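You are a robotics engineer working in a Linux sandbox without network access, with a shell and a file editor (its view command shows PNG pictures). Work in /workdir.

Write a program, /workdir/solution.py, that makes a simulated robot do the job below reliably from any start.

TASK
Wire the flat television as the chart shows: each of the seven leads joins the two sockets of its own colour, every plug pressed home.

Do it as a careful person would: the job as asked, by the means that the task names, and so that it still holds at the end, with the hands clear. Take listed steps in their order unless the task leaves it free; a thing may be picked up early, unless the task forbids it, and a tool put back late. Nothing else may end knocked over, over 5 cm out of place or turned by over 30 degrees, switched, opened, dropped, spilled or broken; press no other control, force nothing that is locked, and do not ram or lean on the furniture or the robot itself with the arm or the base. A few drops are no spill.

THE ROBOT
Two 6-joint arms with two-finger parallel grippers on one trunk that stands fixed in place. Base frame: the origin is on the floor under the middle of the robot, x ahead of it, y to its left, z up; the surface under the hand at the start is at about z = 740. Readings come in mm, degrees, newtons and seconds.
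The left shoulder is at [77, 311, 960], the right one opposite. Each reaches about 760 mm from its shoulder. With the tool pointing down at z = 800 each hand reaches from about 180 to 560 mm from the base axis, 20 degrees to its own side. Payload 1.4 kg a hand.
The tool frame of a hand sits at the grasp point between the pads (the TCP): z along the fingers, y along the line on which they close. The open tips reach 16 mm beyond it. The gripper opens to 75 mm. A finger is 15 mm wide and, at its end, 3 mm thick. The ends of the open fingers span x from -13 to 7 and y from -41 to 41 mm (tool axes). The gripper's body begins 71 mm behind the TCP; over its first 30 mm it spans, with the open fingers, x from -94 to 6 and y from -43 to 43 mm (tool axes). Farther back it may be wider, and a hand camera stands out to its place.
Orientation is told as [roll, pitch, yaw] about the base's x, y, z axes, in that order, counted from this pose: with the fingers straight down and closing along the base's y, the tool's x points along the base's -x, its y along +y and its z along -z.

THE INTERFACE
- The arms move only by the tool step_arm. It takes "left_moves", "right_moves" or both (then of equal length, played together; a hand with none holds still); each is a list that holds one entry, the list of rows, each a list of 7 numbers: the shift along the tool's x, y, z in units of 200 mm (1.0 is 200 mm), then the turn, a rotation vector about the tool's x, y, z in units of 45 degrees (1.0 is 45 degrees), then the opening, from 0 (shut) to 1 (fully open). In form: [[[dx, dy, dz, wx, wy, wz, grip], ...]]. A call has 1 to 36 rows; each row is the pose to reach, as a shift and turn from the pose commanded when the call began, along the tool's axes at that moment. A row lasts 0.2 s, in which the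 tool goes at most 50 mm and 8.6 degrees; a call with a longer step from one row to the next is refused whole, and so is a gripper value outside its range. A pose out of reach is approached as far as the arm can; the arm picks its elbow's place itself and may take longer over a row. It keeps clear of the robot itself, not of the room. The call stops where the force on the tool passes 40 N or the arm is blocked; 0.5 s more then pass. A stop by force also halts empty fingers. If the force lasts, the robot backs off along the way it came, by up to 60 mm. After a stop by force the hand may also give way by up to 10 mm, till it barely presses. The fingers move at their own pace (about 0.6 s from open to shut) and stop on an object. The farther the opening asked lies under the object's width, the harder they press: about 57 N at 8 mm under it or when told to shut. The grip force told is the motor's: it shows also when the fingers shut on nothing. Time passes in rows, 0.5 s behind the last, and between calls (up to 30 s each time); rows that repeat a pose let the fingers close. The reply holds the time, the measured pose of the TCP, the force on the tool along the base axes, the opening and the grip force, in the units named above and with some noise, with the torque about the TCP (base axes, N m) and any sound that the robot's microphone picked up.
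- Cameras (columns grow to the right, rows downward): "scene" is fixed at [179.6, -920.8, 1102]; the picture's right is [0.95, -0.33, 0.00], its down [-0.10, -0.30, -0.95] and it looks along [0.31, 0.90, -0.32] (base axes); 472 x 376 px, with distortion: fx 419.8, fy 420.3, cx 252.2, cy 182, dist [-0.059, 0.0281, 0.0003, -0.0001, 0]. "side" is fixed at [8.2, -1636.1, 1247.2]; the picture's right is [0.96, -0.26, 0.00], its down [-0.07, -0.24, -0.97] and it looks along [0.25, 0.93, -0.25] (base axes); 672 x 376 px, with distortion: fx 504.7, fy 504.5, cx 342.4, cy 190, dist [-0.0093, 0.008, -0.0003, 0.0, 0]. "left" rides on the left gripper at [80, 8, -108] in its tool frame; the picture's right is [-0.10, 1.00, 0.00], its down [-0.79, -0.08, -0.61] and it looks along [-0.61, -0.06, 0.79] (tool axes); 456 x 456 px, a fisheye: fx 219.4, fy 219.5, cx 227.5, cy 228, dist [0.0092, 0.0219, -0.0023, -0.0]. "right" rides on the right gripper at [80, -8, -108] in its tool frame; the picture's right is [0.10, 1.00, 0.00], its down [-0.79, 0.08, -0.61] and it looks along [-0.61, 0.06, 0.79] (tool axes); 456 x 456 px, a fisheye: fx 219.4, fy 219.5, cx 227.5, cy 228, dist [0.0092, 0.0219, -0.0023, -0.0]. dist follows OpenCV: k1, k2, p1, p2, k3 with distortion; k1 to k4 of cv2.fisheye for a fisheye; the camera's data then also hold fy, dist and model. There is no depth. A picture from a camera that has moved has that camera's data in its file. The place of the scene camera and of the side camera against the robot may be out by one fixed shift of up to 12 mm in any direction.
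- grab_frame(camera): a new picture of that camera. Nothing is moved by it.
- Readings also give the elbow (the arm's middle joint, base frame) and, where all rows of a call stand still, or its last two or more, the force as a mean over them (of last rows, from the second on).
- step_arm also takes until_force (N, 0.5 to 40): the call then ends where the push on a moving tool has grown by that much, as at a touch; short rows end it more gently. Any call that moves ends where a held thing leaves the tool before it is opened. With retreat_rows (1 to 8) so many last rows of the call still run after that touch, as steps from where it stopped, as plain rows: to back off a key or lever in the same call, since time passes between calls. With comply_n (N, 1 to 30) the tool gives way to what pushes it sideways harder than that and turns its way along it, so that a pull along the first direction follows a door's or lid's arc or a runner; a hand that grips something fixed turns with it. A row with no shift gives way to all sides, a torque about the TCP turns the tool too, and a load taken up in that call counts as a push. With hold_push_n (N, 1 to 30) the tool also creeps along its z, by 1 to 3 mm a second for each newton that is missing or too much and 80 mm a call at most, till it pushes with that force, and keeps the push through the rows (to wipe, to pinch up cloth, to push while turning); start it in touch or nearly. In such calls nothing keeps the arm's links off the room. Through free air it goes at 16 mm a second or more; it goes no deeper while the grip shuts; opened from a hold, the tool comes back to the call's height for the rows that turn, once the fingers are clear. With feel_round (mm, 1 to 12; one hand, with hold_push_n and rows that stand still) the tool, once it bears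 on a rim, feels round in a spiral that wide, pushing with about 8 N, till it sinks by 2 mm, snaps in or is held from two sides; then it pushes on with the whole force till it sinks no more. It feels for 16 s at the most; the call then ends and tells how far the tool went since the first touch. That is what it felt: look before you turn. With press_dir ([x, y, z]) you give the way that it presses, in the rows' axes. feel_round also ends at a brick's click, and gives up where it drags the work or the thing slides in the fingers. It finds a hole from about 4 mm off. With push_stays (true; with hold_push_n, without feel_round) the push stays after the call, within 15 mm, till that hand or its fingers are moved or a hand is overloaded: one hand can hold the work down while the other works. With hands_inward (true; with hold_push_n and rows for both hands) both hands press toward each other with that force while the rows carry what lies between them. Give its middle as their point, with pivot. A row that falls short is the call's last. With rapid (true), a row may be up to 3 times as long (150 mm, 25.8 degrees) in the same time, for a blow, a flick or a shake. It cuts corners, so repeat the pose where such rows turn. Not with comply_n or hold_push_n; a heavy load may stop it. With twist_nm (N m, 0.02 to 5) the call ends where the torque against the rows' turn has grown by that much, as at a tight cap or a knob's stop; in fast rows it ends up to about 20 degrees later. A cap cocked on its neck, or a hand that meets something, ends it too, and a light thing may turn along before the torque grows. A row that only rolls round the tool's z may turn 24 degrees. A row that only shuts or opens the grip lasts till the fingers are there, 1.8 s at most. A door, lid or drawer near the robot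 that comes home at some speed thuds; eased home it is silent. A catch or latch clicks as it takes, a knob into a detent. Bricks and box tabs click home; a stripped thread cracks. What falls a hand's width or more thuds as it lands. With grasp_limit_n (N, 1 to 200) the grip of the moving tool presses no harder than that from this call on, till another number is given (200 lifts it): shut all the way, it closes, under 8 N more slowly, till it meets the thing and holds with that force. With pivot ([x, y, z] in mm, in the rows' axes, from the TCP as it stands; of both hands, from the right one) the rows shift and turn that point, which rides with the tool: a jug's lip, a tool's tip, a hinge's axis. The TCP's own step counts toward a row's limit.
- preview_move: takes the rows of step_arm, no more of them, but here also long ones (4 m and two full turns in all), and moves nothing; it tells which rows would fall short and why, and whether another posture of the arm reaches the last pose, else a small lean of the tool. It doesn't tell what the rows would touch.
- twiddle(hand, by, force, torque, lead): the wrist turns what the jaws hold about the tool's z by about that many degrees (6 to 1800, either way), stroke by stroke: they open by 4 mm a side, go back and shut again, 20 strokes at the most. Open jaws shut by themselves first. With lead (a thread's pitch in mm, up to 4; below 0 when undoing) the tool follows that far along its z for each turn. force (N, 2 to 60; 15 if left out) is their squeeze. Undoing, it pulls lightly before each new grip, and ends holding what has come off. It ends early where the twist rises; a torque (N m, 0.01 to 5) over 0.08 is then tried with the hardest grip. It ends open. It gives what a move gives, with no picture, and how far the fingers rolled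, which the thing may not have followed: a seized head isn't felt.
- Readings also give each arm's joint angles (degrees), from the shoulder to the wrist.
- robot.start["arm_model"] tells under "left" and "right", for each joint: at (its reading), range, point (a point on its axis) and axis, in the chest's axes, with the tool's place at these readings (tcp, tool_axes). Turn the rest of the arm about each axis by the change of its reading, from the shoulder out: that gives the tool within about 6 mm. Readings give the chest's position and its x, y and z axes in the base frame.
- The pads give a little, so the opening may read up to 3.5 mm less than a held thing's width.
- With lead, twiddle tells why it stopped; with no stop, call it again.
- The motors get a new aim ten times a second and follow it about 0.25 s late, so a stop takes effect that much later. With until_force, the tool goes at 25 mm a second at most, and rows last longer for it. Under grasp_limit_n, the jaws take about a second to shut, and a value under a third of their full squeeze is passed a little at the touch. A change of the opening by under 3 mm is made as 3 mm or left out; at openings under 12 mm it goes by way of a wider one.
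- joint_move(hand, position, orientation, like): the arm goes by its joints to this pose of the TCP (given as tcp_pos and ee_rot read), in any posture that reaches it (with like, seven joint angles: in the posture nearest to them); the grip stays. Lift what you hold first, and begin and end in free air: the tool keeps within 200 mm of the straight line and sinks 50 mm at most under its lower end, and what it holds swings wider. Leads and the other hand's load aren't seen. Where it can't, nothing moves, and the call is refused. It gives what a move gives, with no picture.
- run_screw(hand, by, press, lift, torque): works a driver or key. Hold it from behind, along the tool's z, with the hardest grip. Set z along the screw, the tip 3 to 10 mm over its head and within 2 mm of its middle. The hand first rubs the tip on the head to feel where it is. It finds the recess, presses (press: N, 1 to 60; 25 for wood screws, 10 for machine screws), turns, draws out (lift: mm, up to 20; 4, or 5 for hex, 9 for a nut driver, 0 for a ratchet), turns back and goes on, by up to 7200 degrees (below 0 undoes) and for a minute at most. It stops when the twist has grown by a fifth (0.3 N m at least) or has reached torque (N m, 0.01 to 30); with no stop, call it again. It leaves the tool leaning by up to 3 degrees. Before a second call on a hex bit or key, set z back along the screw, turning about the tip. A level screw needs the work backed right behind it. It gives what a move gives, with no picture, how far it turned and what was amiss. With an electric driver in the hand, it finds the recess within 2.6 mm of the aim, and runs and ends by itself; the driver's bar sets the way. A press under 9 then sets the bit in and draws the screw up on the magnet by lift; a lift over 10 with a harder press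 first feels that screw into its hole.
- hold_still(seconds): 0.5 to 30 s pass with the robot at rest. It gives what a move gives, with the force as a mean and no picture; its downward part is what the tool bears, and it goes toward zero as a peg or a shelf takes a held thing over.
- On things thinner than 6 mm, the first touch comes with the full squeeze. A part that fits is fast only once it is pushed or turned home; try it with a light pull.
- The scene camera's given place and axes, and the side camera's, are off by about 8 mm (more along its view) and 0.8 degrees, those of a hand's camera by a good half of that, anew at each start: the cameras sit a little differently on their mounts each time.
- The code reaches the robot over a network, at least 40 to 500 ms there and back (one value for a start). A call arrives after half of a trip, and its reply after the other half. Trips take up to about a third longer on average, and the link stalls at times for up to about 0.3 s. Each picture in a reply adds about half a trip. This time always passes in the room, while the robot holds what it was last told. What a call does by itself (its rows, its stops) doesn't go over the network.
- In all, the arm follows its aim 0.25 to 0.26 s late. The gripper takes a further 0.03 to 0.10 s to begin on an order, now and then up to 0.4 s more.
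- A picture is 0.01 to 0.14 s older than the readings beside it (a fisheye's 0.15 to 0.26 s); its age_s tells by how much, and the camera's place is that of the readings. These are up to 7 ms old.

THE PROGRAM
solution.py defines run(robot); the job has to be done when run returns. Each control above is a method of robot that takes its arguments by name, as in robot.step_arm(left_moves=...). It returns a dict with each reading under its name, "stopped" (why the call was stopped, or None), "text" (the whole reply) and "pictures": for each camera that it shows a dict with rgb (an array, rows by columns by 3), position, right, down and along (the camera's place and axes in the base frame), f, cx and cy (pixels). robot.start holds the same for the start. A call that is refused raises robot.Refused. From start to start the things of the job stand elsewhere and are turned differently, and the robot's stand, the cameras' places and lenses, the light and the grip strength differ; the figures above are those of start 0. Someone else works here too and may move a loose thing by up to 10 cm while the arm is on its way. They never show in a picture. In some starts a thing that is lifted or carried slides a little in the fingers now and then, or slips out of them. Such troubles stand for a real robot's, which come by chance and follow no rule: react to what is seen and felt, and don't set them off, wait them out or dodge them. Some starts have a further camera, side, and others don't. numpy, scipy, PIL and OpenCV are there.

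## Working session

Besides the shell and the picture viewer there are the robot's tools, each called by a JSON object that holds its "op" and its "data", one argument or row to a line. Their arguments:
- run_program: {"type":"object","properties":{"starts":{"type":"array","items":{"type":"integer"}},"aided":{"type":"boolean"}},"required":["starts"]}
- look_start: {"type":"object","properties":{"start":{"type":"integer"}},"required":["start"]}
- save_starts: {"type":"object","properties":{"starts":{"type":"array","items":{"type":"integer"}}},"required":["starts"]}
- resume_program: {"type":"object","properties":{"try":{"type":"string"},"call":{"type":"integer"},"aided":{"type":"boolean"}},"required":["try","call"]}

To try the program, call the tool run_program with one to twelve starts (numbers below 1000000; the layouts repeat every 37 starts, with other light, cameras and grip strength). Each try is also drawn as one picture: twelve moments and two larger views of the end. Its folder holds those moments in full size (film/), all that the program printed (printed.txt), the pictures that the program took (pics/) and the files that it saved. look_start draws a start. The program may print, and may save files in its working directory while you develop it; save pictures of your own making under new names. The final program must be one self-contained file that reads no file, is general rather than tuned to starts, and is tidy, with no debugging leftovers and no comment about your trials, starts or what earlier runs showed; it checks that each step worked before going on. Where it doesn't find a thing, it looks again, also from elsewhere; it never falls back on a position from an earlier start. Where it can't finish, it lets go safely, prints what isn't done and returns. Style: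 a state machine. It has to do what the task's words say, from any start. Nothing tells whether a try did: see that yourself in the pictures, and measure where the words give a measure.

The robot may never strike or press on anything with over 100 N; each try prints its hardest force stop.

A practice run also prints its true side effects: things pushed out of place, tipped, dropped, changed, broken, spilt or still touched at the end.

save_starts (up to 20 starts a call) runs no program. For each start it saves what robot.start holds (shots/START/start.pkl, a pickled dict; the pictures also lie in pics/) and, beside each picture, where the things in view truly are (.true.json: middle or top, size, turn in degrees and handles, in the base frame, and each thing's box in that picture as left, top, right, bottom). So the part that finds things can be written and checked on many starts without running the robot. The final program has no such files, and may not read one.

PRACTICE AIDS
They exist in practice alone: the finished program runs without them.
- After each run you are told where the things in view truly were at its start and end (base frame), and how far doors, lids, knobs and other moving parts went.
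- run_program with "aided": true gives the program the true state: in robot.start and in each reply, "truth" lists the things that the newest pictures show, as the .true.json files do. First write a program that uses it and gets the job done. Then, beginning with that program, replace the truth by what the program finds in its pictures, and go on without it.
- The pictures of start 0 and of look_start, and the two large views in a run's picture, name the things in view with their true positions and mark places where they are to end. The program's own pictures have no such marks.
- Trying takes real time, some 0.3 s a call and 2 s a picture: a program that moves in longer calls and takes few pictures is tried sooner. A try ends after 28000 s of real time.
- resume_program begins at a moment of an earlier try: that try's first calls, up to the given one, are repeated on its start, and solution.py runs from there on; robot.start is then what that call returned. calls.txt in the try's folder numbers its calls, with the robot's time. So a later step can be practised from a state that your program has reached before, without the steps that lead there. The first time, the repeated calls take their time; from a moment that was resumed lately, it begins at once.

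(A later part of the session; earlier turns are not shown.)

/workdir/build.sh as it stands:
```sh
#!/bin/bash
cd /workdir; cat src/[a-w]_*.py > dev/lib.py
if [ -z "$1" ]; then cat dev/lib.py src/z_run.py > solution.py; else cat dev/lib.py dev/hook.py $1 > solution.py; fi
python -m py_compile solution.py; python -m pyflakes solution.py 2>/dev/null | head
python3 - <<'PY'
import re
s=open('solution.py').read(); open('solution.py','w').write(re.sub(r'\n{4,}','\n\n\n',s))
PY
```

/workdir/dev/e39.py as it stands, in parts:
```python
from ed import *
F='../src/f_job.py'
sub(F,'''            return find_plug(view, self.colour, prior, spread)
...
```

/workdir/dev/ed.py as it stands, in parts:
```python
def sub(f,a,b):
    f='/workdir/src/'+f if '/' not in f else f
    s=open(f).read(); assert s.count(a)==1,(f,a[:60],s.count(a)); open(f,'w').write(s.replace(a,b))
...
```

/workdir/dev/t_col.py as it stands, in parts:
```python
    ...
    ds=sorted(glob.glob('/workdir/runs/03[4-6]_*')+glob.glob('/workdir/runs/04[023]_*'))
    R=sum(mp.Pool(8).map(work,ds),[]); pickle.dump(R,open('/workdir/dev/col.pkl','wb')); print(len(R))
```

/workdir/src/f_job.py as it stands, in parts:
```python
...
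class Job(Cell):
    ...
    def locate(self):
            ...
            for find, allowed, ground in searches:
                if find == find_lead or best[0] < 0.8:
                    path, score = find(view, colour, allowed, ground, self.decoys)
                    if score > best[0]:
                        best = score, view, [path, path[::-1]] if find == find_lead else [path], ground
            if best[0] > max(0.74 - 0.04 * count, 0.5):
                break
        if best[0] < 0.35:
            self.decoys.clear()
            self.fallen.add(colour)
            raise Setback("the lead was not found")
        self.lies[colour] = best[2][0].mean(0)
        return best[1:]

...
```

```bash
cd /workdir && cat > /tmp/e4.py <<'EOF'
import sys; sys.path.insert(0,'/workdir/dev')
from ed import sub
sub('f_job.py','''        over =''','''        self.decoys.clear()
        over =''')
EOF
python /tmp/e4.py; ./build.sh; diff -r src dev/src_044; awk 'length>120' solution.py | wc -l; wc -l solution.py; tail -8 solution.py; grep -n "open(\|pickle\|truth\|import " solution.py; cp -r src dev/src_045; cp solution.py dev/solution_045.py
```

```text
diff -r src/c_plan.py dev/src_044/c_plan.py
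294c294
<         self.steep, self.outward = tilt < FLAT_TILT, yaw * SIDE[hand] > 0
---
>         self.steep = tilt < FLAT_TILT
355d354
<     A hand that points outward stands between its plug and the other hand, so the cable would have to go round it.
366,367c365,366
<                 helping = (0.15 + 0.5 * first.steep) * (first.hand == second.hand) + first.outward
<                 ways.append((cost + costs[first] + helping * (other not in room.seated), first, second))
---
>                 feeding = (0.15 + 0.5 * first.steep) * (first.hand == second.hand and other not in room.seated)
>                 ways.append((cost + feeding + costs[first], first, second))
diff -r src/d_move.py dev/src_044/d_move.py
37c37
<         self.snapped, self.plugs_home, self.adrift = False, 0, set()
---
>         self.snapped, self.plugs_home = False, 0
91,96c91,92
<         """Aim an arm anew at joint angles close to its own, since a move that was cut short leaves the aims unknown.
< 
<         The robot refuses that while the arms are close together; the arm then counts as adrift till it has worked.
<         """
<         self.aim[hand] = q
<         self.adrift.add(hand)
---
>         """Aim an arm anew at joint angles close to its own, since a move that was cut short leaves the aims unknown."""
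>         self.aim[hand] = self.joints(hand)
99,106d94
<             if self.reading["stopped"]:
<                 self.aim[hand] = self.joints(hand)
<             else:
<                 self.adrift.remove(hand)
< 
<     def pin_adrift(self):
<         for hand in sorted(self.adrift):
<             self.pin(hand, self.aim[hand])
diff -r src/e_cell.py dev/src_044/e_cell.py
48d47
<         self.arms.pin_adrift()
75d73
<         self.arms.pin_adrift()
179c177
<         The cable must neither hide the plug from that hand nor be in its way, nor hang back between its fingers.
---
>         The cable must neither hide the plug from that hand nor be in its way.
193d190
<             grips += 0.4 * (wanted.tilt > 0 and not anchors) * ramp(-poses[..., 2, 0], 0.38, 0.5)
diff -r src/f_job.py dev/src_044/f_job.py
184,185d183
<         if self.in_a_row % 8 == 0:
<             self.decoys.clear()
216c214
<         self.decoys.clear()
---
>         self.decoys = []
0
2434 solution.py

    def finish(self):
        self.travel(PARK)
        return None


def run(robot):
    Job(robot).run()
12:from collections import Counter
13:from contextlib import suppress
14:from functools import cache, cached_property, partial
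15:from itertools import product
17:import cv2
18:import numpy as np
19:from scipy import ndimage
20:from scipy.optimize import least_squares
21:from scipy.spatial.transform import Rotation
```

{"op": "run_program", "data": {
  "starts": [32,33,34,35,36,57,58,59,60,61,62,63],
  "aided": false
}}

```text
start 32: the program ran to its end; ended at 1518 s after 669 calls; force stops 0; side effects: none; picture: runs/045_start32/film.png
truly, at the start (base frame, mm): brown lead middle [289.0, -346.0, 744.0]; brown plug middle [193.0, -292.0, 748.0], turned -116.0 degrees; brown plug middle [380.0, -409.0, 748.0], turned -127.0 degrees; orange lead middle [416.0, 413.0, 744.0]; orange plug middle [295.0, 419.0, 748.0], turned -93.0 degrees; orange plug middle [536.0, 406.0, 748.0], turned -93.0 degrees; red lead middle [381.0, -371.0, 744.0]; red plug middle [268.0, -312.0, 748.0], turned -117.0 degrees; red plug middle [495.0, -430.0, 748.0], turned -117.0 degrees; blue lead middle [332.0, 224.0, 744.0]; blue plug middle [210.0, 217.0, 748.0], turned -86.0 degrees; blue plug middle [453.0, 231.0, 748.0], turned -87.0 degrees; yellow lead middle [373.0, 305.0, 744.0]; yellow plug middle [245.0, 304.0, 748.0], turned -90.0 degrees; yellow plug middle [501.0, 306.0, 748.0], turned -90.0 degrees; white lead middle [465.0, -304.0, 744.0]
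truly, at the end (base frame, mm): brown lead middle [359.0, 172.0, 819.0]; brown plug middle [397.0, 132.0, 786.0], turned 178.0 degrees; brown plug middle [323.0, 165.0, 786.0], turned 176.0 degrees; orange lead middle [495.0, 68.0, 840.0]; orange plug middle [479.0, 132.0, 786.0], turned 176.0 degrees; orange plug middle [519.0, 34.0, 786.0], turned -5.0 degrees; red lead middle [395.0, 4.0, 825.0]; red plug middle [421.0, -64.0, 786.0], turned -3.0 degrees; red plug middle [429.0, 55.0, 786.0], turned 178.0 degrees; blue lead middle [488.0, -95.0, 807.0]; blue plug middle [513.0, -31.0, 786.0], turned -2.0 degrees; blue plug middle [448.0, -117.0, 786.0], turned 178.0 degrees; yellow lead middle [347.0, -207.0, 817.0]; yellow plug middle [419.0, -175.0, 786.0], turned -4.0 degrees; yellow plug middle [299.0, -190.0, 786.0], turned -4.0 degrees; white lead middle [336.0, -2.0, 816.0]
blue, take_over: the plug sits badly in the fingers
All seven leads are wired.

start 33: the program ran to its end; ended at 1522 s after 763 calls; force stops 2, the hardest at 40 N; side effects: none; picture: runs/045_start33/film.png
truly, at the start (base frame, mm): brown lead middle [436.0, -416.0, 744.0]; brown plug middle [326.0, -402.0, 748.0], turned -97.0 degrees; brown plug middle [546.0, -430.0, 748.0], turned -97.0 degrees; orange lead middle [514.0, 300.0, 744.0]; orange plug middle [399.0, 337.0, 748.0], turned -108.0 degrees; orange plug middle [629.0, 264.0, 748.0], turned -108.0 degrees; red lead middle [362.0, -355.0, 744.0]; red plug middle [239.0, -329.0, 748.0], turned -92.0 degrees; red plug middle [479.0, -404.0, 748.0], turned -113.0 degrees; blue lead middle [439.0, 203.0, 744.0]; blue plug middle [317.0, 194.0, 748.0], turned -86.0 degrees; blue plug middle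 [560.0, 212.0, 748.0], turned -86.0 degrees; yellow lead middle [356.0, 265.0, 745.0]; yellow plug middle [233.0, 301.0, 748.0], turned -105.0 degrees; yellow plug middle [478.0, 224.0, 748.0], turned -111.0 degrees; white lead middle [399.0, -361.0, 745.0]
truly, at the end (base frame, mm): brown lead middle [387.0, 93.0, 822.0]; brown plug middle [433.0, 88.0, 786.0], turned -12.0 degrees; brown plug middle [364.0, 131.0, 786.0], turned -12.0 degrees; orange lead middle [514.0, 19.0, 841.0]; orange plug middle [514.0, 76.0, 786.0], turned -10.0 degrees; orange plug middle [540.0, -27.0, 786.0], turned -12.0 degrees; red lead middle [444.0, -54.0, 849.0]; red plug middle [430.0, -111.0, 786.0], turned -12.0 degrees; red plug middle [454.0, 7.0, 786.0], turned -12.0 degrees; blue lead middle [466.0, -135.0, 812.0]; blue plug middle [525.0, -90.0, 787.0], turned -12.0 degrees; blue plug middle [449.0, -166.0, 786.0], turned -13.0 degrees; yellow lead middle [348.0, -193.0, 818.0]; yellow plug middle [412.0, -219.0, 786.0], turned -11.0 degrees; yellow plug middle [292.0, -218.0, 786.0], turned 168.0 degrees; white lead middle [361.0, -46.0, 808.0]
blue, take_over: the plug sits badly in the fingers
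All seven leads are wired.

start 34: the program ran to its end; ended at 1834 s after 739 calls; force stops 4, the hardest at 40 N; side effects: none; picture: runs/045_start34/film.png
truly, at the start (base frame, mm): brown lead middle [295.0, -286.0, 744.0]; brown plug middle [184.0, -291.0, 748.0], turned -88.0 degrees; brown plug middle [405.0, -283.0, 748.0], turned -89.0 degrees; orange lead middle [442.0, 486.0, 744.0]; orange plug middle [322.0, 483.0, 748.0], turned -87.0 degrees; orange plug middle [562.0, 473.0, 748.0], turned -103.0 degrees; red lead middle [384.0, -336.0, 744.0]; red plug middle [256.0, -335.0, 748.0], turned -90.0 degrees; red plug middle [512.0, -337.0, 748.0], turned -91.0 degrees; blue lead middle [433.0, 340.0, 744.0]; blue plug middle [312.0, 328.0, 748.0], turned -84.0 degrees; blue plug middle [554.0, 351.0, 748.0], turned -85.0 degrees; yellow lead middle [381.0, 299.0, 744.0]; yellow plug middle [253.0, 289.0, 748.0], turned -86.0 degrees; yellow plug middle [509.0, 309.0, 748.0], turned -86.0 degrees; white lead middle [424.0, -261.0, 744.0]
truly, at the end (base frame, mm): brown lead middle [348.0, 204.0, 809.0]; brown plug middle [392.0, 183.0, 786.0], turned -176.0 degrees; brown plug middle [315.0, 207.0, 786.0], turned -176.0 degrees; orange lead middle [510.0, 154.0, 841.0]; orange plug middle [474.0, 192.0, 786.0], turned 4.0 degrees; orange plug middle [525.0, 98.0, 786.0], turned -179.0 degrees; red lead middle [438.0, 49.0, 849.0]; red plug middle [438.0, -11.0, 786.0], turned 1.0 degrees; red plug middle [433.0, 110.0, 786.0], turned 4.0 degrees; blue lead middle [509.0, -17.0, 844.0]; blue plug middle [525.0, 34.0, 786.0], turned -177.0 degrees; blue plug middle [470.0, -59.0, 786.0], turned -179.0 degrees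; yellow lead middle [379.0, -137.0, 821.0]; yellow plug middle [448.0, -120.0, 786.0], turned 3.0 degrees; yellow plug middle [331.0, -148.0, 786.0], turned 2.0 degrees; white lead middle [338.0, 21.0, 830.0]
white, take_hanging: the fingers do not get round the plug
orange, take_hanging: the fingers do not get round the plug
orange, take_over: the plug is out of reach
All seven leads are wired.

start 35: the program ran to its end; ended at 3039 s after 1364 calls; force stops 4, the hardest at 40 N; side effects: none; picture: runs/045_start35/film.png
truly, at the start (base frame, mm): brown lead middle [328.0, -215.0, 744.0]; brown plug middle [221.0, -186.0, 748.0], turned -105.0 degrees; brown plug middle [434.0, -244.0, 748.0], turned -105.0 degrees; orange lead middle [335.0, 581.0, 744.0]; orange plug middle [215.0, 587.0, 748.0], turned -90.0 degrees; orange plug middle [455.0, 569.0, 750.0], turned -98.0 degrees; red lead middle [481.0, -303.0, 744.0]; red plug middle [354.0, -312.0, 748.0], turned -86.0 degrees; red plug middle [609.0, -293.0, 748.0], turned -86.0 degrees; blue lead middle [349.0, 417.0, 744.0]; blue plug middle [230.0, 439.0, 748.0], turned -106.0 degrees; blue plug middle [469.0, 418.0, 748.0], turned -82.0 degrees; yellow lead middle [297.0, 422.0, 745.0]; yellow plug middle [177.0, 377.0, 748.0], turned -71.0 degrees; yellow plug middle [417.0, 467.0, 748.0], turned -72.0 degrees; white lead middle [385.0, -160.0, 744.0]
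truly, at the end (base frame, mm): brown lead middle [346.0, 321.0, 798.0]; brown plug middle [308.0, 321.0, 786.0], turned -10.0 degrees; brown plug middle [379.0, 283.0, 786.0], turned -9.0 degrees; orange lead middle [464.0, 232.0, 800.0]; orange plug middle [461.0, 276.0, 786.0], turned -8.0 degrees; orange plug middle [493.0, 175.0, 786.0], turned -10.0 degrees; red lead middle [369.0, 152.0, 825.0]; red plug middle [388.0, 83.0, 786.0], turned 170.0 degrees; red plug middle [405.0, 203.0, 786.0], turned 171.0 degrees; blue lead middle [424.0, 81.0, 818.0]; blue plug middle [482.0, 110.0, 786.0], turned 171.0 degrees; blue plug middle [410.0, 31.0, 786.0], turned -9.0 degrees; yellow lead middle [310.0, -55.0, 814.0]; yellow plug middle [377.0, -26.0, 786.0], turned -8.0 degrees; yellow plug middle [257.0, -32.0, 786.0], turned -8.0 degrees; white lead middle [284.0, 117.0, 822.0]
orange, take_hanging: the plug sits badly in the fingers
brown, fetch: a move was stopped (stopped in row 7 (right hand): the held thing left the tool; the commanded pose is now the measured one)
brown, seat: a move was stopped (stopped in row 35 (right hand): the arm was blocked (hand on the other arm); the commanded pose is now the measured one)
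brown, seat: a move was stopped (stopped in row 8 (left hand): the force on the tool passed its limit at 40 N (the readings are from after the stop); the commanded pose is now the measured one)
brown, seat: the hand is held back
brown, seat: the hand is held back
brown, take_hanging: the plug sits badly in the fingers
brown, seat: the hand is held back
brown, seat: a move was stopped (stopped in row 14 (right hand): the arm was blocked; the commanded pose is now the measured one)
brown, take_over: a move was stopped (stopped in row 17 (right hand): the held thing left the tool; the commanded pose is now the measured one)
brown, seat: a move was stopped (out of reach)
brown, seat: a move was stopped (out of reach)
brown, seat: the hand is held back
brown, seat: a move was stopped (stopped in row 15 (right hand): the arm was blocked; the commanded pose is now the measured one)
brown, take_over: a move was stopped (stopped in row 22 (right hand): the held thing left the tool; the commanded pose is now the measured one)
brown, take_hanging: the plug sits badly in the fingers
green, take_hanging: the hanging plug is not to be seen
yellow, fetch: the fingers do not get round the plug
yellow, take_hanging: a move was stopped (out of reach)
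All seven leads are wired.

start 36: the program ran to its end; ended at 1710 s after 866 calls; force stops 0; side effects: none; picture: runs/045_start36/film.png
truly, at the start (base frame, mm): brown lead middle [597.0, -323.0, 744.0]; brown plug middle [487.0, -322.0, 748.0], turned -90.0 degrees; brown plug middle [708.0, -324.0, 748.0], turned -91.0 degrees; orange lead middle [533.0, 393.0, 744.0]; orange plug middle [413.0, 377.0, 748.0], turned -82.0 degrees; orange plug middle [653.0, 410.0, 748.0], turned -82.0 degrees; red lead middle [450.0, -367.0, 744.0]; red plug middle [333.0, -317.0, 748.0], turned -113.0 degrees; red plug middle [568.0, -417.0, 748.0], turned -113.0 degrees; blue lead middle [451.0, 249.0, 744.0]; blue plug middle [330.0, 260.0, 748.0], turned -95.0 degrees; blue plug middle [573.0, 238.0, 748.0], turned -95.0 degrees; yellow lead middle [565.0, 325.0, 744.0]; yellow plug middle [437.0, 317.0, 748.0], turned -86.0 degrees; yellow plug middle [693.0, 334.0, 748.0], turned -86.0 degrees; white lead middle [567.0, -293.0, 744.0]
truly, at the end (base frame, mm): brown lead middle [435.0, 161.0, 827.0]; brown plug middle [468.0, 131.0, 786.0], turned 175.0 degrees; brown plug middle [395.0, 167.0, 786.0], turned -6.0 degrees; orange lead middle [544.0, 76.0, 821.0]; orange plug middle [550.0, 128.0, 786.0], turned 174.0 degrees; orange plug middle [585.0, 28.0, 786.0], turned -5.0 degrees; red lead middle [497.0, 9.0, 801.0]; red plug middle [496.0, 53.0, 786.0], turned 174.0 degrees; red plug middle [483.0, -66.0, 786.0], turned 175.0 degrees; blue lead middle [549.0, -66.0, 817.0]; blue plug middle [508.0, -119.0, 786.0], turned -4.0 degrees; blue plug middle [576.0, -36.0, 786.0], turned -4.0 degrees; yellow lead middle [410.0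, -194.0, 830.0]; yellow plug middle [477.0, -176.0, 786.0], turned -4.0 degrees; yellow plug middle [357.0, -186.0, 786.0], turned 173.0 degrees; white lead middle [384.0, -15.0, 836.0]
blue, take_hanging: the plug sits badly in the fingers
All seven leads are wired.

start 57: the program ran to its end; ended at 1279 s after 564 calls; force stops 0; side effects: none; picture: runs/045_start57/film.png
truly, at the start (base frame, mm): brown lead middle [386.0, -273.0, 744.0]; brown plug middle [275.0, -270.0, 748.0], turned -91.0 degrees; brown plug middle [496.0, -276.0, 748.0], turned -91.0 degrees; orange lead middle [333.0, 438.0, 744.0]; orange plug middle [213.0, 451.0, 748.0], turned -96.0 degrees; orange plug middle [453.0, 424.0, 748.0], turned -96.0 degrees; red lead middle [384.0, -369.0, 744.0]; red plug middle [265.0, -417.0, 748.0], turned -68.0 degrees; red plug middle [503.0, -322.0, 748.0], turned -69.0 degrees; blue lead middle [304.0, 271.0, 745.0]; blue plug middle [184.0, 288.0, 748.0], turned -103.0 degrees; blue plug middle [424.0, 278.0, 748.0], turned -79.0 degrees; yellow lead middle [324.0, 278.0, 744.0]; yellow plug middle [200.0, 247.0, 748.0], turned -84.0 degrees; yellow plug middle [439.0, 332.0, 748.0], turned -63.0 degrees; white lead middle [317.0, -221.0, 744.0]
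truly, at the end (base frame, mm): brown lead middle [332.0, 215.0, 813.0]; brown plug middle [380.0, 183.0, 786.0], turned -177.0 degrees; brown plug middle [303.0, 208.0, 786.0], turned -178.0 degrees; orange lead middle [467.0, 133.0, 832.0]; orange plug middle [462.0, 190.0, 786.0], turned 3.0 degrees; orange plug middle [511.0, 97.0, 786.0], turned 0.0 degrees; red lead middle [408.0, 53.0, 844.0]; red plug middle [423.0, -12.0, 786.0], turned 2.0 degrees; red plug middle [420.0, 109.0, 786.0], turned 3.0 degrees; blue lead middle [459.0, -9.0, 820.0]; blue plug middle [511.0, 31.0, 786.0], turned -178.0 degrees; blue plug middle [455.0, -60.0, 786.0], turned 0.0 degrees; yellow lead middle [362.0, -161.0, 823.0]; yellow plug middle [432.0, -121.0, 786.0], turned 3.0 degrees; yellow plug middle [314.0, -148.0, 786.0], turned 2.0 degrees; white lead middle [332.0, 49.0, 806.0]
All seven leads are wired.

start 58: the program ran to its end; ended at 1371 s after 659 calls; force stops 0; side effects: none; picture: runs/045_start58/film.png
truly, at the start (base frame, mm): brown lead middle [316.0, -297.0, 744.0]; brown plug middle [209.0, -267.0, 748.0], turned -106.0 degrees; brown plug middle [422.0, -326.0, 748.0], turned -106.0 degrees; orange lead middle [420.0, 473.0, 744.0]; orange plug middle [302.0, 500.0, 748.0], turned -103.0 degrees; orange plug middle [537.0, 445.0, 748.0], turned -103.0 degrees; red lead middle [445.0, -266.0, 744.0]; red plug middle [318.0, -251.0, 748.0], turned -97.0 degrees; red plug middle [572.0, -281.0, 748.0], turned -97.0 degrees; blue lead middle [487.0, 271.0, 744.0]; blue plug middle [367.0, 291.0, 748.0], turned -100.0 degrees; blue plug middle [607.0, 250.0, 748.0], turned -100.0 degrees; yellow lead middle [479.0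, 337.0, 744.0]; yellow plug middle [356.0, 373.0, 748.0], turned -106.0 degrees; yellow plug middle [602.0, 302.0, 748.0], turned -106.0 degrees; white lead middle [353.0, -192.0, 744.0]
truly, at the end (base frame, mm): brown lead middle [361.0, 213.0, 809.0]; brown plug middle [416.0, 193.0, 786.0], turned -4.0 degrees; brown plug middle [342.0, 226.0, 786.0], turned 178.0 degrees; orange lead middle [514.0, 125.0, 831.0]; orange plug middle [498.0, 192.0, 786.0], turned 177.0 degrees; orange plug middle [538.0, 94.0, 786.0], turned -5.0 degrees; red lead middle [447.0, 56.0, 850.0]; red plug middle [440.0, -5.0, 786.0], turned -4.0 degrees; red plug middle [448.0, 116.0, 786.0], turned -2.0 degrees; blue lead middle [494.0, -19.0, 846.0]; blue plug middle [531.0, 30.0, 786.0], turned 175.0 degrees; blue plug middle [466.0, -57.0, 786.0], turned 176.0 degrees; yellow lead middle [356.0, -117.0, 809.0]; yellow plug middle [437.0, -114.0, 786.0], turned -3.0 degrees; yellow plug middle [318.0, -129.0, 786.0], turned 176.0 degrees; white lead middle [357.0, 58.0, 821.0]
green, fetch: the fingers do not get round the plug
orange, take_over: the plug is out of reach
All seven leads are wired.

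start 59: the program ran to its end; ended at 1330 s after 657 calls; force stops 1, the hardest at 40 N; side effects: none; picture: runs/045_start59/film.png
truly, at the start (base frame, mm): brown lead middle [281.0, -244.0, 744.0]; brown plug middle [184.0, -296.0, 748.0], turned -62.0 degrees; brown plug middle [378.0, -191.0, 748.0], turned -62.0 degrees; orange lead middle [510.0, 429.0, 744.0]; orange plug middle [390.0, 428.0, 748.0], turned -90.0 degrees; orange plug middle [631.0, 432.0, 748.0], turned -88.0 degrees; red lead middle [407.0, -277.0, 744.0]; red plug middle [280.0, -261.0, 748.0], turned -95.0 degrees; red plug middle [532.0, -301.0, 748.0], turned -103.0 degrees; blue lead middle [367.0, 325.0, 744.0]; blue plug middle [245.0, 325.0, 748.0], turned -90.0 degrees; blue plug middle [488.0, 325.0, 748.0], turned -90.0 degrees; yellow lead middle [337.0, 427.0, 744.0]; yellow plug middle [214.0, 392.0, 748.0], turned -74.0 degrees; yellow plug middle [461.0, 462.0, 748.0], turned -74.0 degrees; white lead middle [370.0, -176.0, 744.0]
truly, at the end (base frame, mm): brown lead middle [311.0, 248.0, 805.0]; brown plug middle [366.0, 232.0, 786.0], turned -175.0 degrees; brown plug middle [289.0, 254.0, 786.0], turned -177.0 degrees; orange lead middle [465.0, 179.0, 822.0]; orange plug middle [448.0, 242.0, 786.0], turned -175.0 degrees; orange plug middle [500.0, 150.0, 786.0], turned 4.0 degrees; red lead middle [421.0, 101.0, 848.0]; red plug middle [416.0, 39.0, 786.0], turned 4.0 degrees; red plug middle [408.0, 160.0, 786.0], turned 5.0 degrees; blue lead middle [485.0, 34.0, 845.0]; blue plug middle [502.0, 85.0, 786.0], turned 4.0 degrees; blue plug middle [449.0, -9.0, 786.0], turned 2.0 degrees; yellow lead middle [360.0, -107.0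, 808.0]; yellow plug middle [428.0, -70.0, 786.0], turned 3.0 degrees; yellow plug middle [312.0, -100.0, 786.0], turned 2.0 degrees; white lead middle [314.0, 89.0, 808.0]
white, take_hanging: the fingers do not get round the plug
brown, take_over: the plug sits badly in the fingers
All seven leads are wired.

start 60: the program ran to its end; ended at 3190 s after 1417 calls; force stops 0; side effects: flat red a on the floor; picture: runs/045_start60/film.png
truly, at the start (base frame, mm): brown lead middle [487.0, -211.0, 745.0]; brown plug middle [379.0, -234.0, 748.0], turned -81.0 degrees; brown plug middle [593.0, -180.0, 748.0], turned -71.0 degrees; orange lead middle [616.0, 503.0, 744.0]; orange plug middle [500.0, 468.0, 748.0], turned -73.0 degrees; orange plug middle [731.0, 537.0, 748.0], turned -73.0 degrees; red lead middle [577.0, -318.0, 744.0]; red plug middle [451.0, -302.0, 748.0], turned -97.0 degrees; red plug middle [704.0, -335.0, 748.0], turned -97.0 degrees; blue lead middle [491.0, 370.0, 744.0]; blue plug middle [369.0, 361.0, 748.0], turned -86.0 degrees; blue plug middle [612.0, 378.0, 748.0], turned -86.0 degrees; yellow lead middle [605.0, 411.0, 744.0]; yellow plug middle [490.0, 355.0, 748.0], turned -63.0 degrees; yellow plug middle [724.0, 461.0, 748.0], turned -70.0 degrees; white lead middle [609.0, -208.0, 744.0]
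truly, at the end (base frame, mm): brown lead middle [500.0, 263.0, 803.0]; brown plug middle [534.0, 242.0, 786.0], turned -15.0 degrees; brown plug middle [466.0, 287.0, 786.0], turned 166.0 degrees; orange lead middle [636.0, 176.0, 837.0]; orange plug middle [615.0, 229.0, 786.0], turned 169.0 degrees; orange plug middle [639.0, 127.0, 786.0], turned -11.0 degrees; red lead middle [149.0, 134.0, 54.0]; red plug middle [218.0, 203.0, 11.0], turned 66.0 degrees; red plug middle [53.0, 152.0, 52.0], turned 110.0 degrees; blue lead middle [604.0, 24.0, 818.0]; blue plug middle [623.0, 64.0, 786.0], turned -11.0 degrees; blue plug middle [546.0, -12.0, 786.0], turned 167.0 degrees; yellow lead middle [452.0, -31.0, 822.0]; yellow plug middle [388.0, -61.0, 786.0], turned -12.0 degrees; yellow plug middle [508.0, -64.0, 786.0], turned 169.0 degrees; white lead middle [456.0, 108.0, 847.0]
orange, take_over: the plug sits badly in the fingers
orange, take_over: the plug sits badly in the fingers
brown, take_hanging: the fingers do not get round the plug
yellow, fetch: a move was stopped (stopped in row 10 (left hand): the arm was blocked; the commanded pose is now the measured one)
yellow, take_hanging: a move was stopped (stopped in row 8 (left hand): the arm was blocked; the commanded pose is now the measured one)
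yellow, take_hanging: a move was stopped (stopped in row 8 (left hand): the arm was blocked; the commanded pose is now the measured one)
yellow, take_over: a move was stopped (stopped in row 10 (left hand): the arm was blocked; the commanded pose is now the measured one)
red, fetch: the fingers do not get round the plug
red, fetch: the lead is no longer there
red, fetch: the lead is no longer there
red, fetch: the lead is no longer there
red, fetch: the lead is no longer there
red, fetch: the lead is no longer there
yellow, fetch: the lead is no longer there
yellow, fetch: the lead is no longer there
yellow, fetch: the lead is no longer there
yellow, fetch: the lead is no longer there
yellow, take_hanging: the fingers do not get round the plug
red, fetch: the lead was not found
red, fetch: the plug is not well between the fingers
red, fetch: the fingers do not get round the plug
red, fetch: the lead was not found
red, fetch: the lead lies out of reach
red, fetch: the plug is not well between the fingers
red, fetch: the lead was not found
red, fetch: the lead is no longer there
red, fetch: the lead lies out of reach
red, fetch: the lead lies out of reach
red, fetch: the lead was not found
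red, fetch: the fingers do not get round the plug
Not wired: red.

start 61: the program ran to its end; ended at 1636 s after 778 calls; force stops 1, the hardest at 40 N; side effects: none; picture: runs/045_start61/film.png
truly, at the start (base frame, mm): brown lead middle [549.0, -305.0, 744.0]; brown plug middle [440.0, -287.0, 748.0], turned -99.0 degrees; brown plug middle [658.0, -323.0, 748.0], turned -99.0 degrees; orange lead middle [557.0, 431.0, 744.0]; orange plug middle [442.0, 469.0, 748.0], turned -109.0 degrees; orange plug middle [671.0, 392.0, 748.0], turned -109.0 degrees; red lead middle [581.0, -393.0, 744.0]; red plug middle [455.0, -369.0, 748.0], turned -101.0 degrees; red plug middle [707.0, -416.0, 748.0], turned -101.0 degrees; blue lead middle [580.0, 309.0, 744.0]; blue plug middle [459.0, 317.0, 748.0], turned -94.0 degrees; blue plug middle [702.0, 300.0, 748.0], turned -94.0 degrees; yellow lead middle [437.0, 334.0, 744.0]; yellow plug middle [310.0, 312.0, 748.0], turned -80.0 degrees; yellow plug middle [563.0, 356.0, 748.0], turned -80.0 degrees; white lead middle [418.0, -232.0, 744.0]
truly, at the end (base frame, mm): brown lead middle [390.0, 177.0, 809.0]; brown plug middle [447.0, 170.0, 786.0], turned 177.0 degrees; brown plug middle [373.0, 201.0, 786.0], turned -2.0 degrees; orange lead middle [535.0, 106.0, 818.0]; orange plug middle [530.0, 171.0, 786.0], turned 177.0 degrees; orange plug middle [571.0, 75.0, 786.0], turned -4.0 degrees; red lead middle [484.0, 49.0, 800.0]; red plug middle [481.0, 93.0, 786.0], turned -2.0 degrees; red plug middle [476.0, -26.0, 786.0], turned -1.0 degrees; blue lead middle [522.0, -31.0, 843.0]; blue plug middle [566.0, 10.0, 786.0], turned -4.0 degrees; blue plug middle [503.0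, -79.0, 786.0], turned -3.0 degrees; yellow lead middle [400.0, -134.0, 812.0]; yellow plug middle [476.0, -137.0, 786.0], turned 179.0 degrees; yellow plug middle [357.0, -155.0, 786.0], turned -1.0 degrees; white lead middle [373.0, 19.0, 830.0]
blue, take_over: the plug sits badly in the fingers
orange, take_over: the plug is out of reach
All seven leads are wired.

start 62: the program ran to its end; ended at 1616 s after 798 calls; force stops 0; side effects: none; picture: runs/045_start62/film.png
truly, at the start (base frame, mm): brown lead middle [534.0, -329.0, 744.0]; brown plug middle [427.0, -354.0, 748.0], turned -76.0 degrees; brown plug middle [641.0, -302.0, 748.0], turned -76.0 degrees; orange lead middle [352.0, 309.0, 744.0]; orange plug middle [244.0, 254.0, 748.0], turned -63.0 degrees; orange plug middle [460.0, 364.0, 748.0], turned -63.0 degrees; red lead middle [379.0, -425.0, 744.0]; red plug middle [255.0, -455.0, 748.0], turned -76.0 degrees; red plug middle [504.0, -395.0, 748.0], turned -77.0 degrees; blue lead middle [449.0, 260.0, 744.0]; blue plug middle [327.0, 269.0, 748.0], turned -95.0 degrees; blue plug middle [570.0, 250.0, 748.0], turned -95.0 degrees; yellow lead middle [372.0, 240.0, 744.0]; yellow plug middle [251.0, 200.0, 748.0], turned -71.0 degrees; yellow plug middle [493.0, 282.0, 748.0], turned -69.0 degrees; white lead middle [417.0, -311.0, 744.0]
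truly, at the end (base frame, mm): brown lead middle [375.0, 135.0, 820.0]; brown plug middle [428.0, 142.0, 786.0], turned -173.0 degrees; brown plug middle [350.0, 161.0, 786.0], turned -172.0 degrees; orange lead middle [524.0, 100.0, 837.0]; orange plug middle [509.0, 157.0, 786.0], turned -173.0 degrees; orange plug middle [566.0, 69.0, 786.0], turned 7.0 degrees; red lead middle [469.0, 29.0, 814.0]; red plug middle [488.0, -46.0, 786.0], turned -172.0 degrees; red plug middle [474.0, 72.0, 786.0], turned -171.0 degrees; blue lead middle [564.0, -48.0, 840.0]; blue plug middle [572.0, 5.0, 786.0], turned 7.0 degrees; blue plug middle [524.0, -93.0, 786.0], turned 5.0 degrees; yellow lead middle [448.0, -187.0, 826.0]; yellow plug middle [506.0, -155.0, 786.0], turned 8.0 degrees; yellow plug middle [392.0, -192.0, 786.0], turned -175.0 degrees; white lead middle [398.0, 1.0, 809.0]
blue, seat: row 4 steps farther than a row can; nothing moved
All seven leads are wired.

start 63: the program ran to its end; ended at 1632 s after 755 calls; force stops 2, the hardest at 40 N; side effects: none; picture: runs/045_start63/film.png
truly, at the start (base frame, mm): brown lead middle [360.0, -255.0, 744.0]; brown plug middle [252.0, -276.0, 748.0], turned -81.0 degrees; brown plug middle [467.0, -226.0, 748.0], turned -73.0 degrees; orange lead middle [421.0, 528.0, 744.0]; orange plug middle [301.0, 539.0, 748.0], turned -95.0 degrees; orange plug middle [541.0, 516.0, 748.0], turned -95.0 degrees; red lead middle [442.0, -244.0, 744.0]; red plug middle [323.0, -197.0, 748.0], turned -112.0 degrees; red plug middle [561.0, -292.0, 748.0], turned -112.0 degrees; blue lead middle [485.0, 321.0, 744.0]; blue plug middle [376.0, 375.0, 748.0], turned -116.0 degrees;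 blue plug middle [594.0, 267.0, 748.0], turned -116.0 degrees; yellow lead middle [411.0, 395.0, 744.0]; yellow plug middle [283.0, 384.0, 748.0], turned -86.0 degrees; yellow plug middle [538.0, 410.0, 748.0], turned -82.0 degrees; white lead middle [362.0, -172.0, 744.0]
truly, at the end (base frame, mm): brown lead middle [253.0, 286.0, 815.0]; brown plug middle [218.0, 266.0, 786.0], turned -174.0 degrees; brown plug middle [297.0, 249.0, 786.0], turned -173.0 degrees; orange lead middle [405.0, 214.0, 844.0]; orange plug middle [378.0, 262.0, 786.0], turned 6.0 degrees; orange plug middle [435.0, 173.0, 786.0], turned 6.0 degrees; red lead middle [351.0, 118.0, 849.0]; red plug middle [357.0, 58.0, 786.0], turned 7.0 degrees; red plug middle [343.0, 178.0, 786.0], turned 8.0 degrees; blue lead middle [396.0, 66.0, 835.0]; blue plug middle [441.0, 109.0, 786.0], turned 6.0 degrees; blue plug middle [393.0, 12.0, 786.0], turned 7.0 degrees; yellow lead middle [306.0, -57.0, 830.0]; yellow plug middle [375.0, -50.0, 786.0], turned 8.0 degrees; yellow plug middle [261.0, -88.0, 786.0], turned 7.0 degrees; white lead middle [274.0, 78.0, 808.0]
blue, take_hanging: a move was stopped (out of reach)
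All seven leads are wired.
```

```bash
cd /workdir; cat dev/endview.py; ls runs/045_start60 runs/045_start60/film; ls runs/045_start60/pics | wc -l; python dev/endview.py 045 5
```

```text
import sys,glob,os,cv2,numpy as np
run=sys.argv[1]; back=int(sys.argv[2]) if len(sys.argv)>2 else 1; ims=[]
for d in sorted(glob.glob(f'/workdir/runs/{run}_*'),key=lambda d:int(d.split('start')[1])):
    fs=sorted(glob.glob(d+'/pics/*.png'),key=lambda f:int(os.path.basename(f).split('_')[0]))
    im=cv2.imread(fs[-back])[10:270,60:400]; im=np.clip(im*(120/np.median(im)),0,255).astype(np.uint8)
    im=cv2.resize(im,None,fx=1.5,fy=1.5,interpolation=cv2.INTER_CUBIC)[::-1,::-1].copy()
    cv2.putText(im,d.split('start')[1],(5,25),0,.9,(255,255,255),2); ims.append(im)
while len(ims)%3: ims.append(0*ims[0])
cv2.imwrite('/workdir/v/a.png',np.vstack([np.hstack(ims[i:i+3]) for i in range(0,len(ims),3)]))
runs/045_start60:
calls.txt
film
film.png
pics
printed.txt
solution.py

runs/045_start60/film:
00_0s.png
01_65s.png
02_169s.png
03_275s.png
04_433s.png
05_831s.png
06_1027s.png
07_1408s.png
08_1744s.png
09_2149s.png
10_2948s.png
11_3190s.png
1212
```

View /workdir/runs/045_start60/film.png

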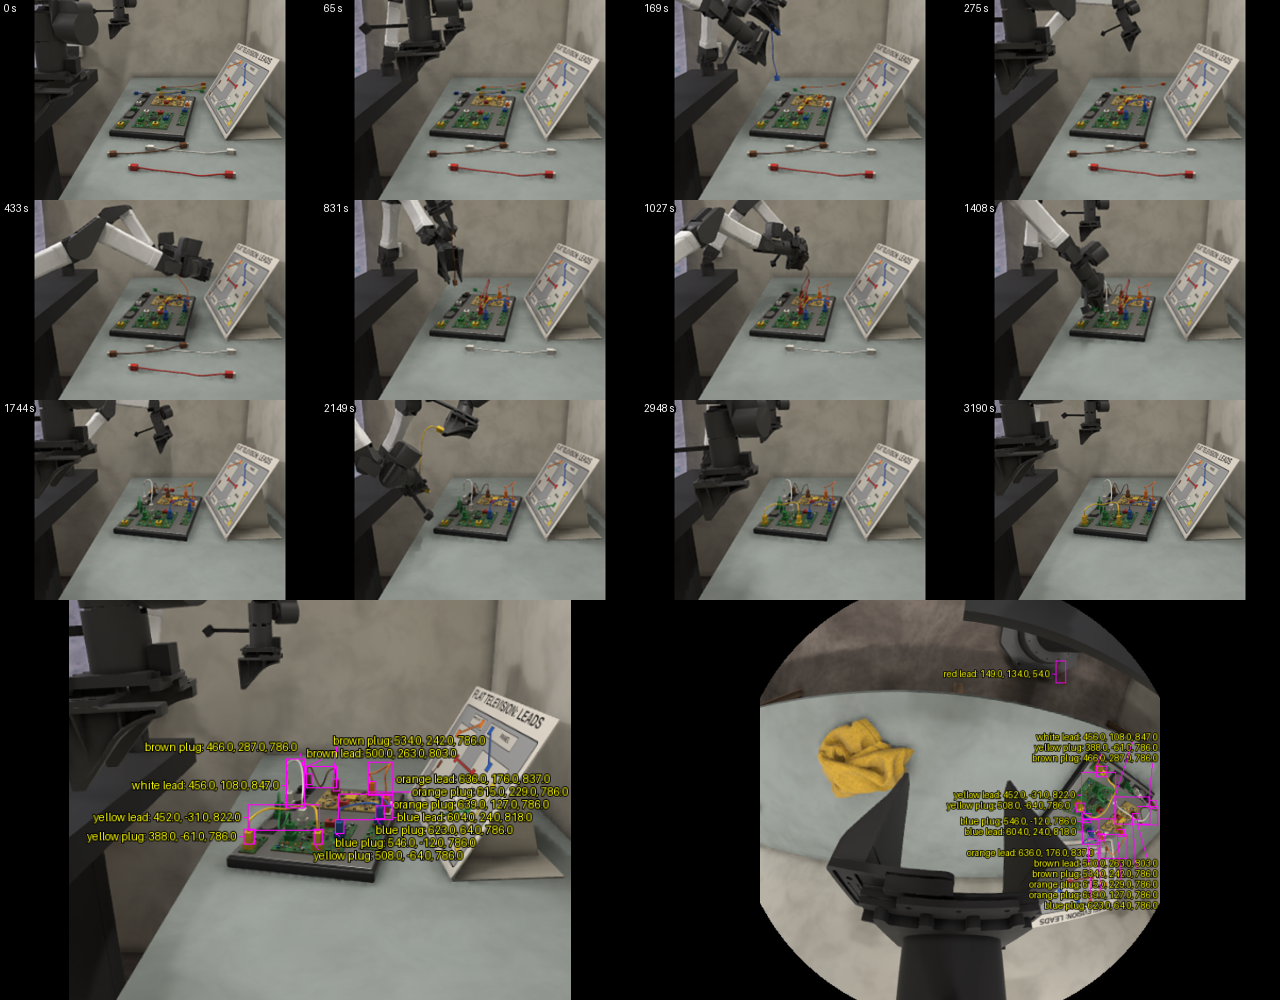

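```bash
cd /workdir && head -5 runs/045_start60/calls.txt | cut -c1-300; grep -n -i "pop\|snap\|thud\|stopped\|blocked" runs/045_start60/calls.txt | cut -c1-260 | head -50; ls runs/045_start60/pics | head -8; cat runs/045_start60/pics/$(ls runs/045_start60/pics | grep json | sed -n 10p)
```

```text
1 1.0 s joint_move
2 2.0 s joint_move
3 3.8 s step_arm
4 3.9 s grab_frame
5 6.0 s step_arm
000_left.json
000_left.png
000_right.json
000_right.png
000_scene.json
000_scene.png
000_side.json
000_side.png
{"position": [499.0, 156.0, 981.3], "right": [0.9901, -0.1239, 0.0666], "down": [-0.1162, -0.4541, 0.8834], "along": [-0.0791, -0.8823, -0.464], "f": 219.4, "cx": 227.5, "cy": 228.0, "fy": 219.5, "dist": [0.0092, 0.0219, -0.0023, -0.0], "model": "fisheye", "age_s": 0.199}
```

View /workdir/v/a.png

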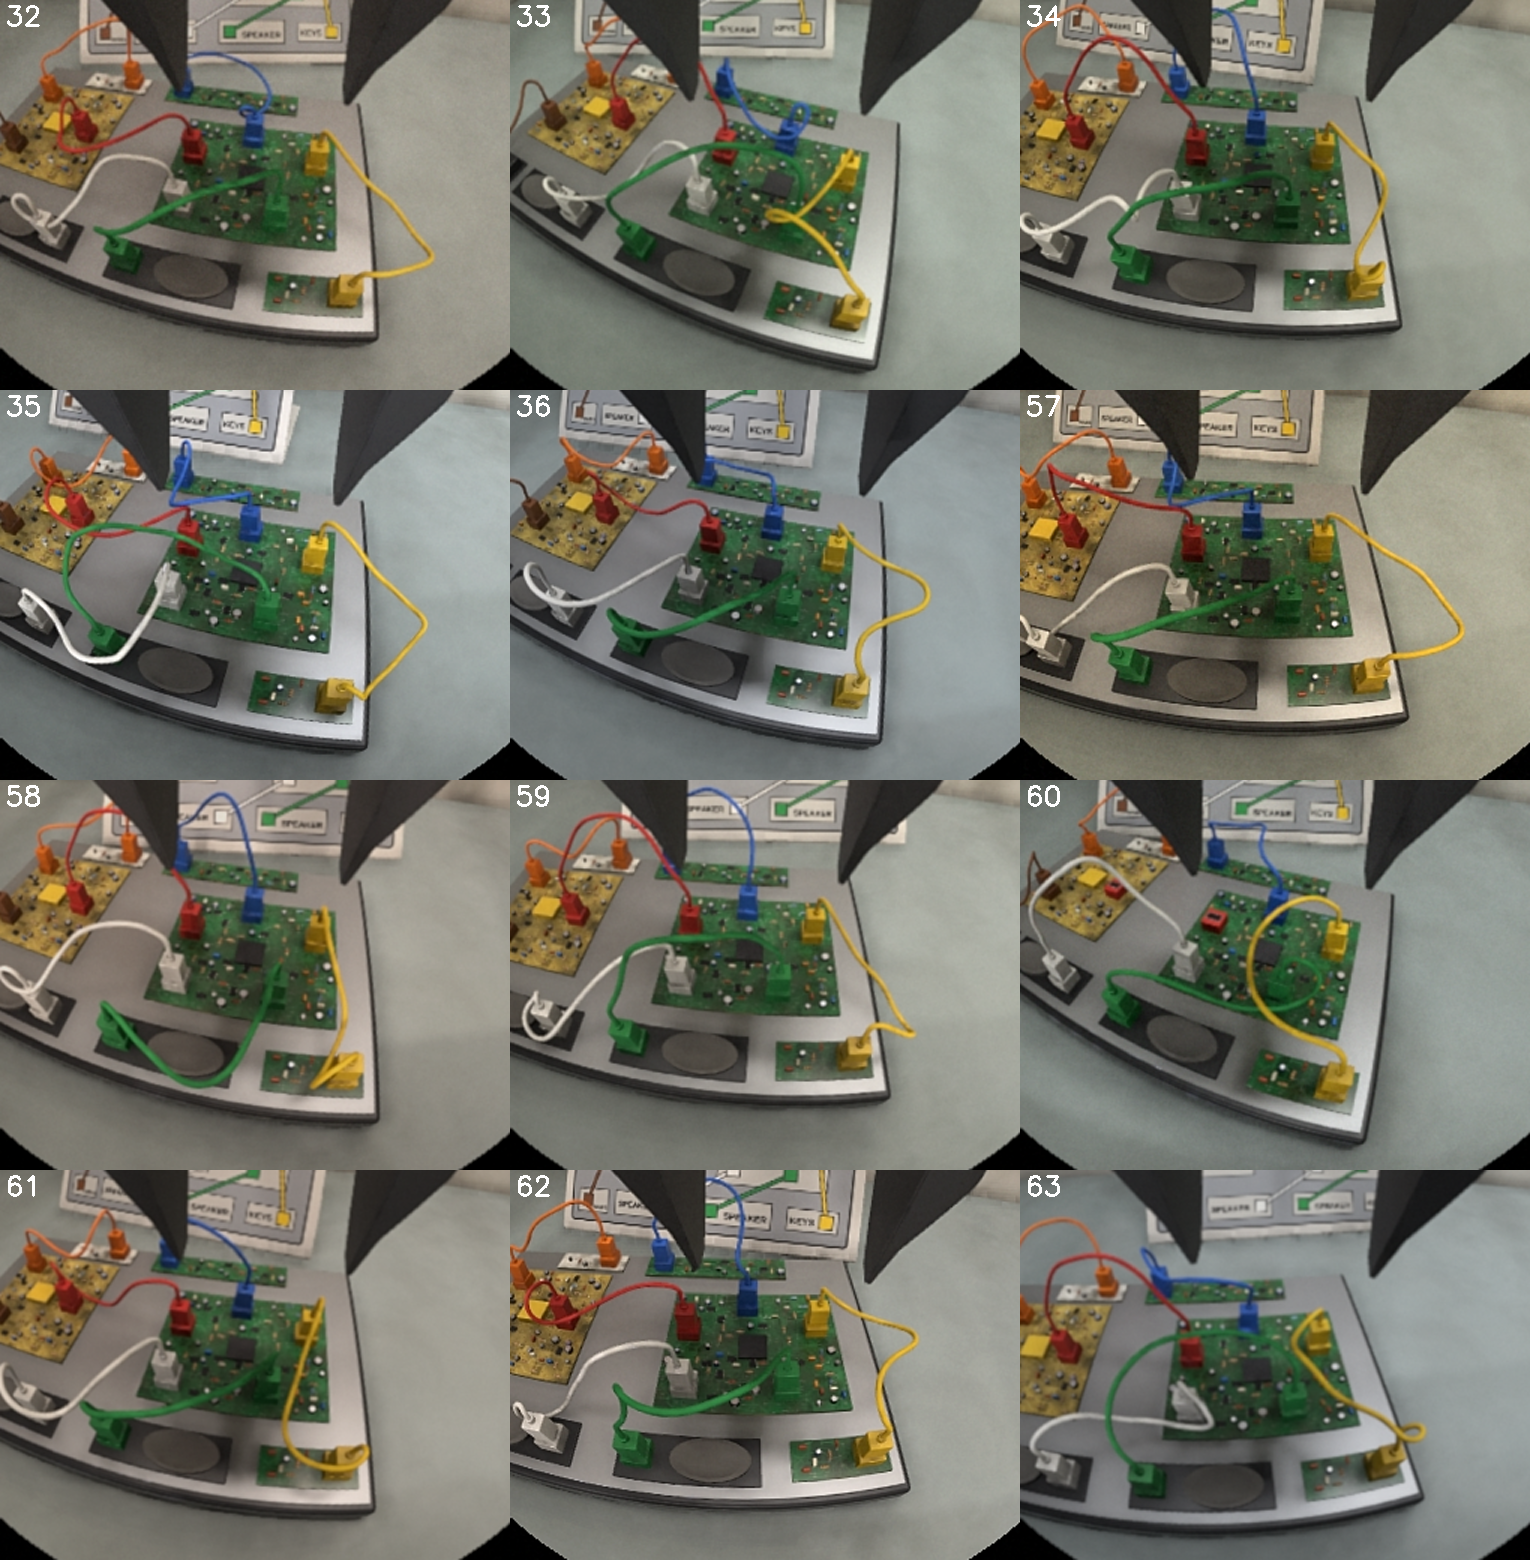

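```bash
cd /workdir && cat > dev/pv.py <<'EOF'
# pv.py RUNDIR from to step : contact sheet of a final-build run's pictures
import sys,glob,os,cv2,numpy as np,json
d='/workdir/runs/'+sys.argv[1].replace('_','_start'); a,b=int(sys.argv[2]),int(sys.argv[3]); st=int(sys.argv[4]) if len(sys.argv)>4 else 1
S=int(os.environ.get('S',260)); N=int(os.environ.get('N',6))
fs=sorted(glob.glob(d+'/pics/*.png'),key=lambda f:int(os.path.basename(f).split('_')[0]))
calls=[l.split() for l in open(d+'/calls.txt')]; grabs=[c for c in calls if c[3]=='grab_frame']
ims=[]
for f in [f for f in fs if a<=int(os.path.basename(f).split('_')[0])<=b][::st]:
    n=int(os.path.basename(f).split('_')[0]); im=cv2.imread(f); im=np.clip(im*(110/np.median(im)),0,255).astype(np.uint8)
    im=cv2.resize(im,(S,S),interpolation=cv2.INTER_AREA if S<456 else cv2.INTER_CUBIC)[::-1,::-1].copy()
    g=grabs[n-1] if 0<n<=len(grabs) else ['','']
    cv2.putText(im,f"{n}{os.path.basename(f).split('_')[1][0]} #{g[0]} {g[1]}",(3,14),0,.45,(0,255,255),1); ims.append(im)
while len(ims)%N: ims.append(0*ims[0])
cv2.imwrite('/workdir/v/a.png',np.vstack([np.hstack(ims[i:i+N]) for i in range(0,len(ims),N)]))
EOF
grep -c grab_frame runs/045_start60/calls.txt; awk '$4=="grab_frame"{n++; if($2>1000 && $2<1800 && n%10==0) print n,$0}' runs/045_start60/calls.txt; awk '$4=="joint_move"' runs/045_start60/calls.txt
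```

```text
602
220 540 1027.0 s grab_frame
230 566 1076.6 s grab_frame
240 595 1137.4 s grab_frame
250 614 1166.4 s grab_frame
260 635 1202.8 s grab_frame
270 661 1248.2 s grab_frame
280 695 1322.8 s grab_frame
290 725 1383.9 s grab_frame
300 755 1443.1 s grab_frame
310 776 1490.6 s grab_frame
320 815 1564.5 s grab_frame
330 830 1590.3 s grab_frame
340 849 1625.9 s grab_frame
350 873 1674.5 s grab_frame
360 893 1718.8 s grab_frame
370 914 1764.1 s grab_frame
1 1.0 s joint_move
2 2.0 s joint_move
106 214.0 s joint_move
107 214.8 s joint_move
109 218.7 s joint_move
110 219.5 s joint_move
112 225.0 s joint_move
113 225.8 s joint_move
115 229.3 s joint_move
116 230.1 s joint_move
130 259.2 s joint_move
131 260.0 s joint_move
190 371.6 s joint_move
191 372.4 s joint_move
199 388.8 s joint_move
200 389.6 s joint_move
211 413.1 s joint_move
212 413.9 s joint_move
401 748.0 s joint_move
402 748.8 s joint_move
404 754.3 s joint_move
405 755.1 s joint_move
523 999.4 s joint_move
524 1000.2 s joint_move
639 1214.1 s joint_move
640 1214.9 s joint_move
672 1273.2 s joint_move
673 1274.0 s joint_move
718 1366.5 s joint_move
719 1367.3 s joint_move
790 1515.2 s joint_move
791 1516.0 s joint_move
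793 1521.3 s joint_move
794 1522.1 s joint_move
797 1528.4 s joint_move
798 1529.2 s joint_move
801 1535.3 s joint_move
802 1536.2 s joint_move
```

```bash
cd /workdir && python dev/pv.py 045_60 262 333 2
```

```text
(no output)
```

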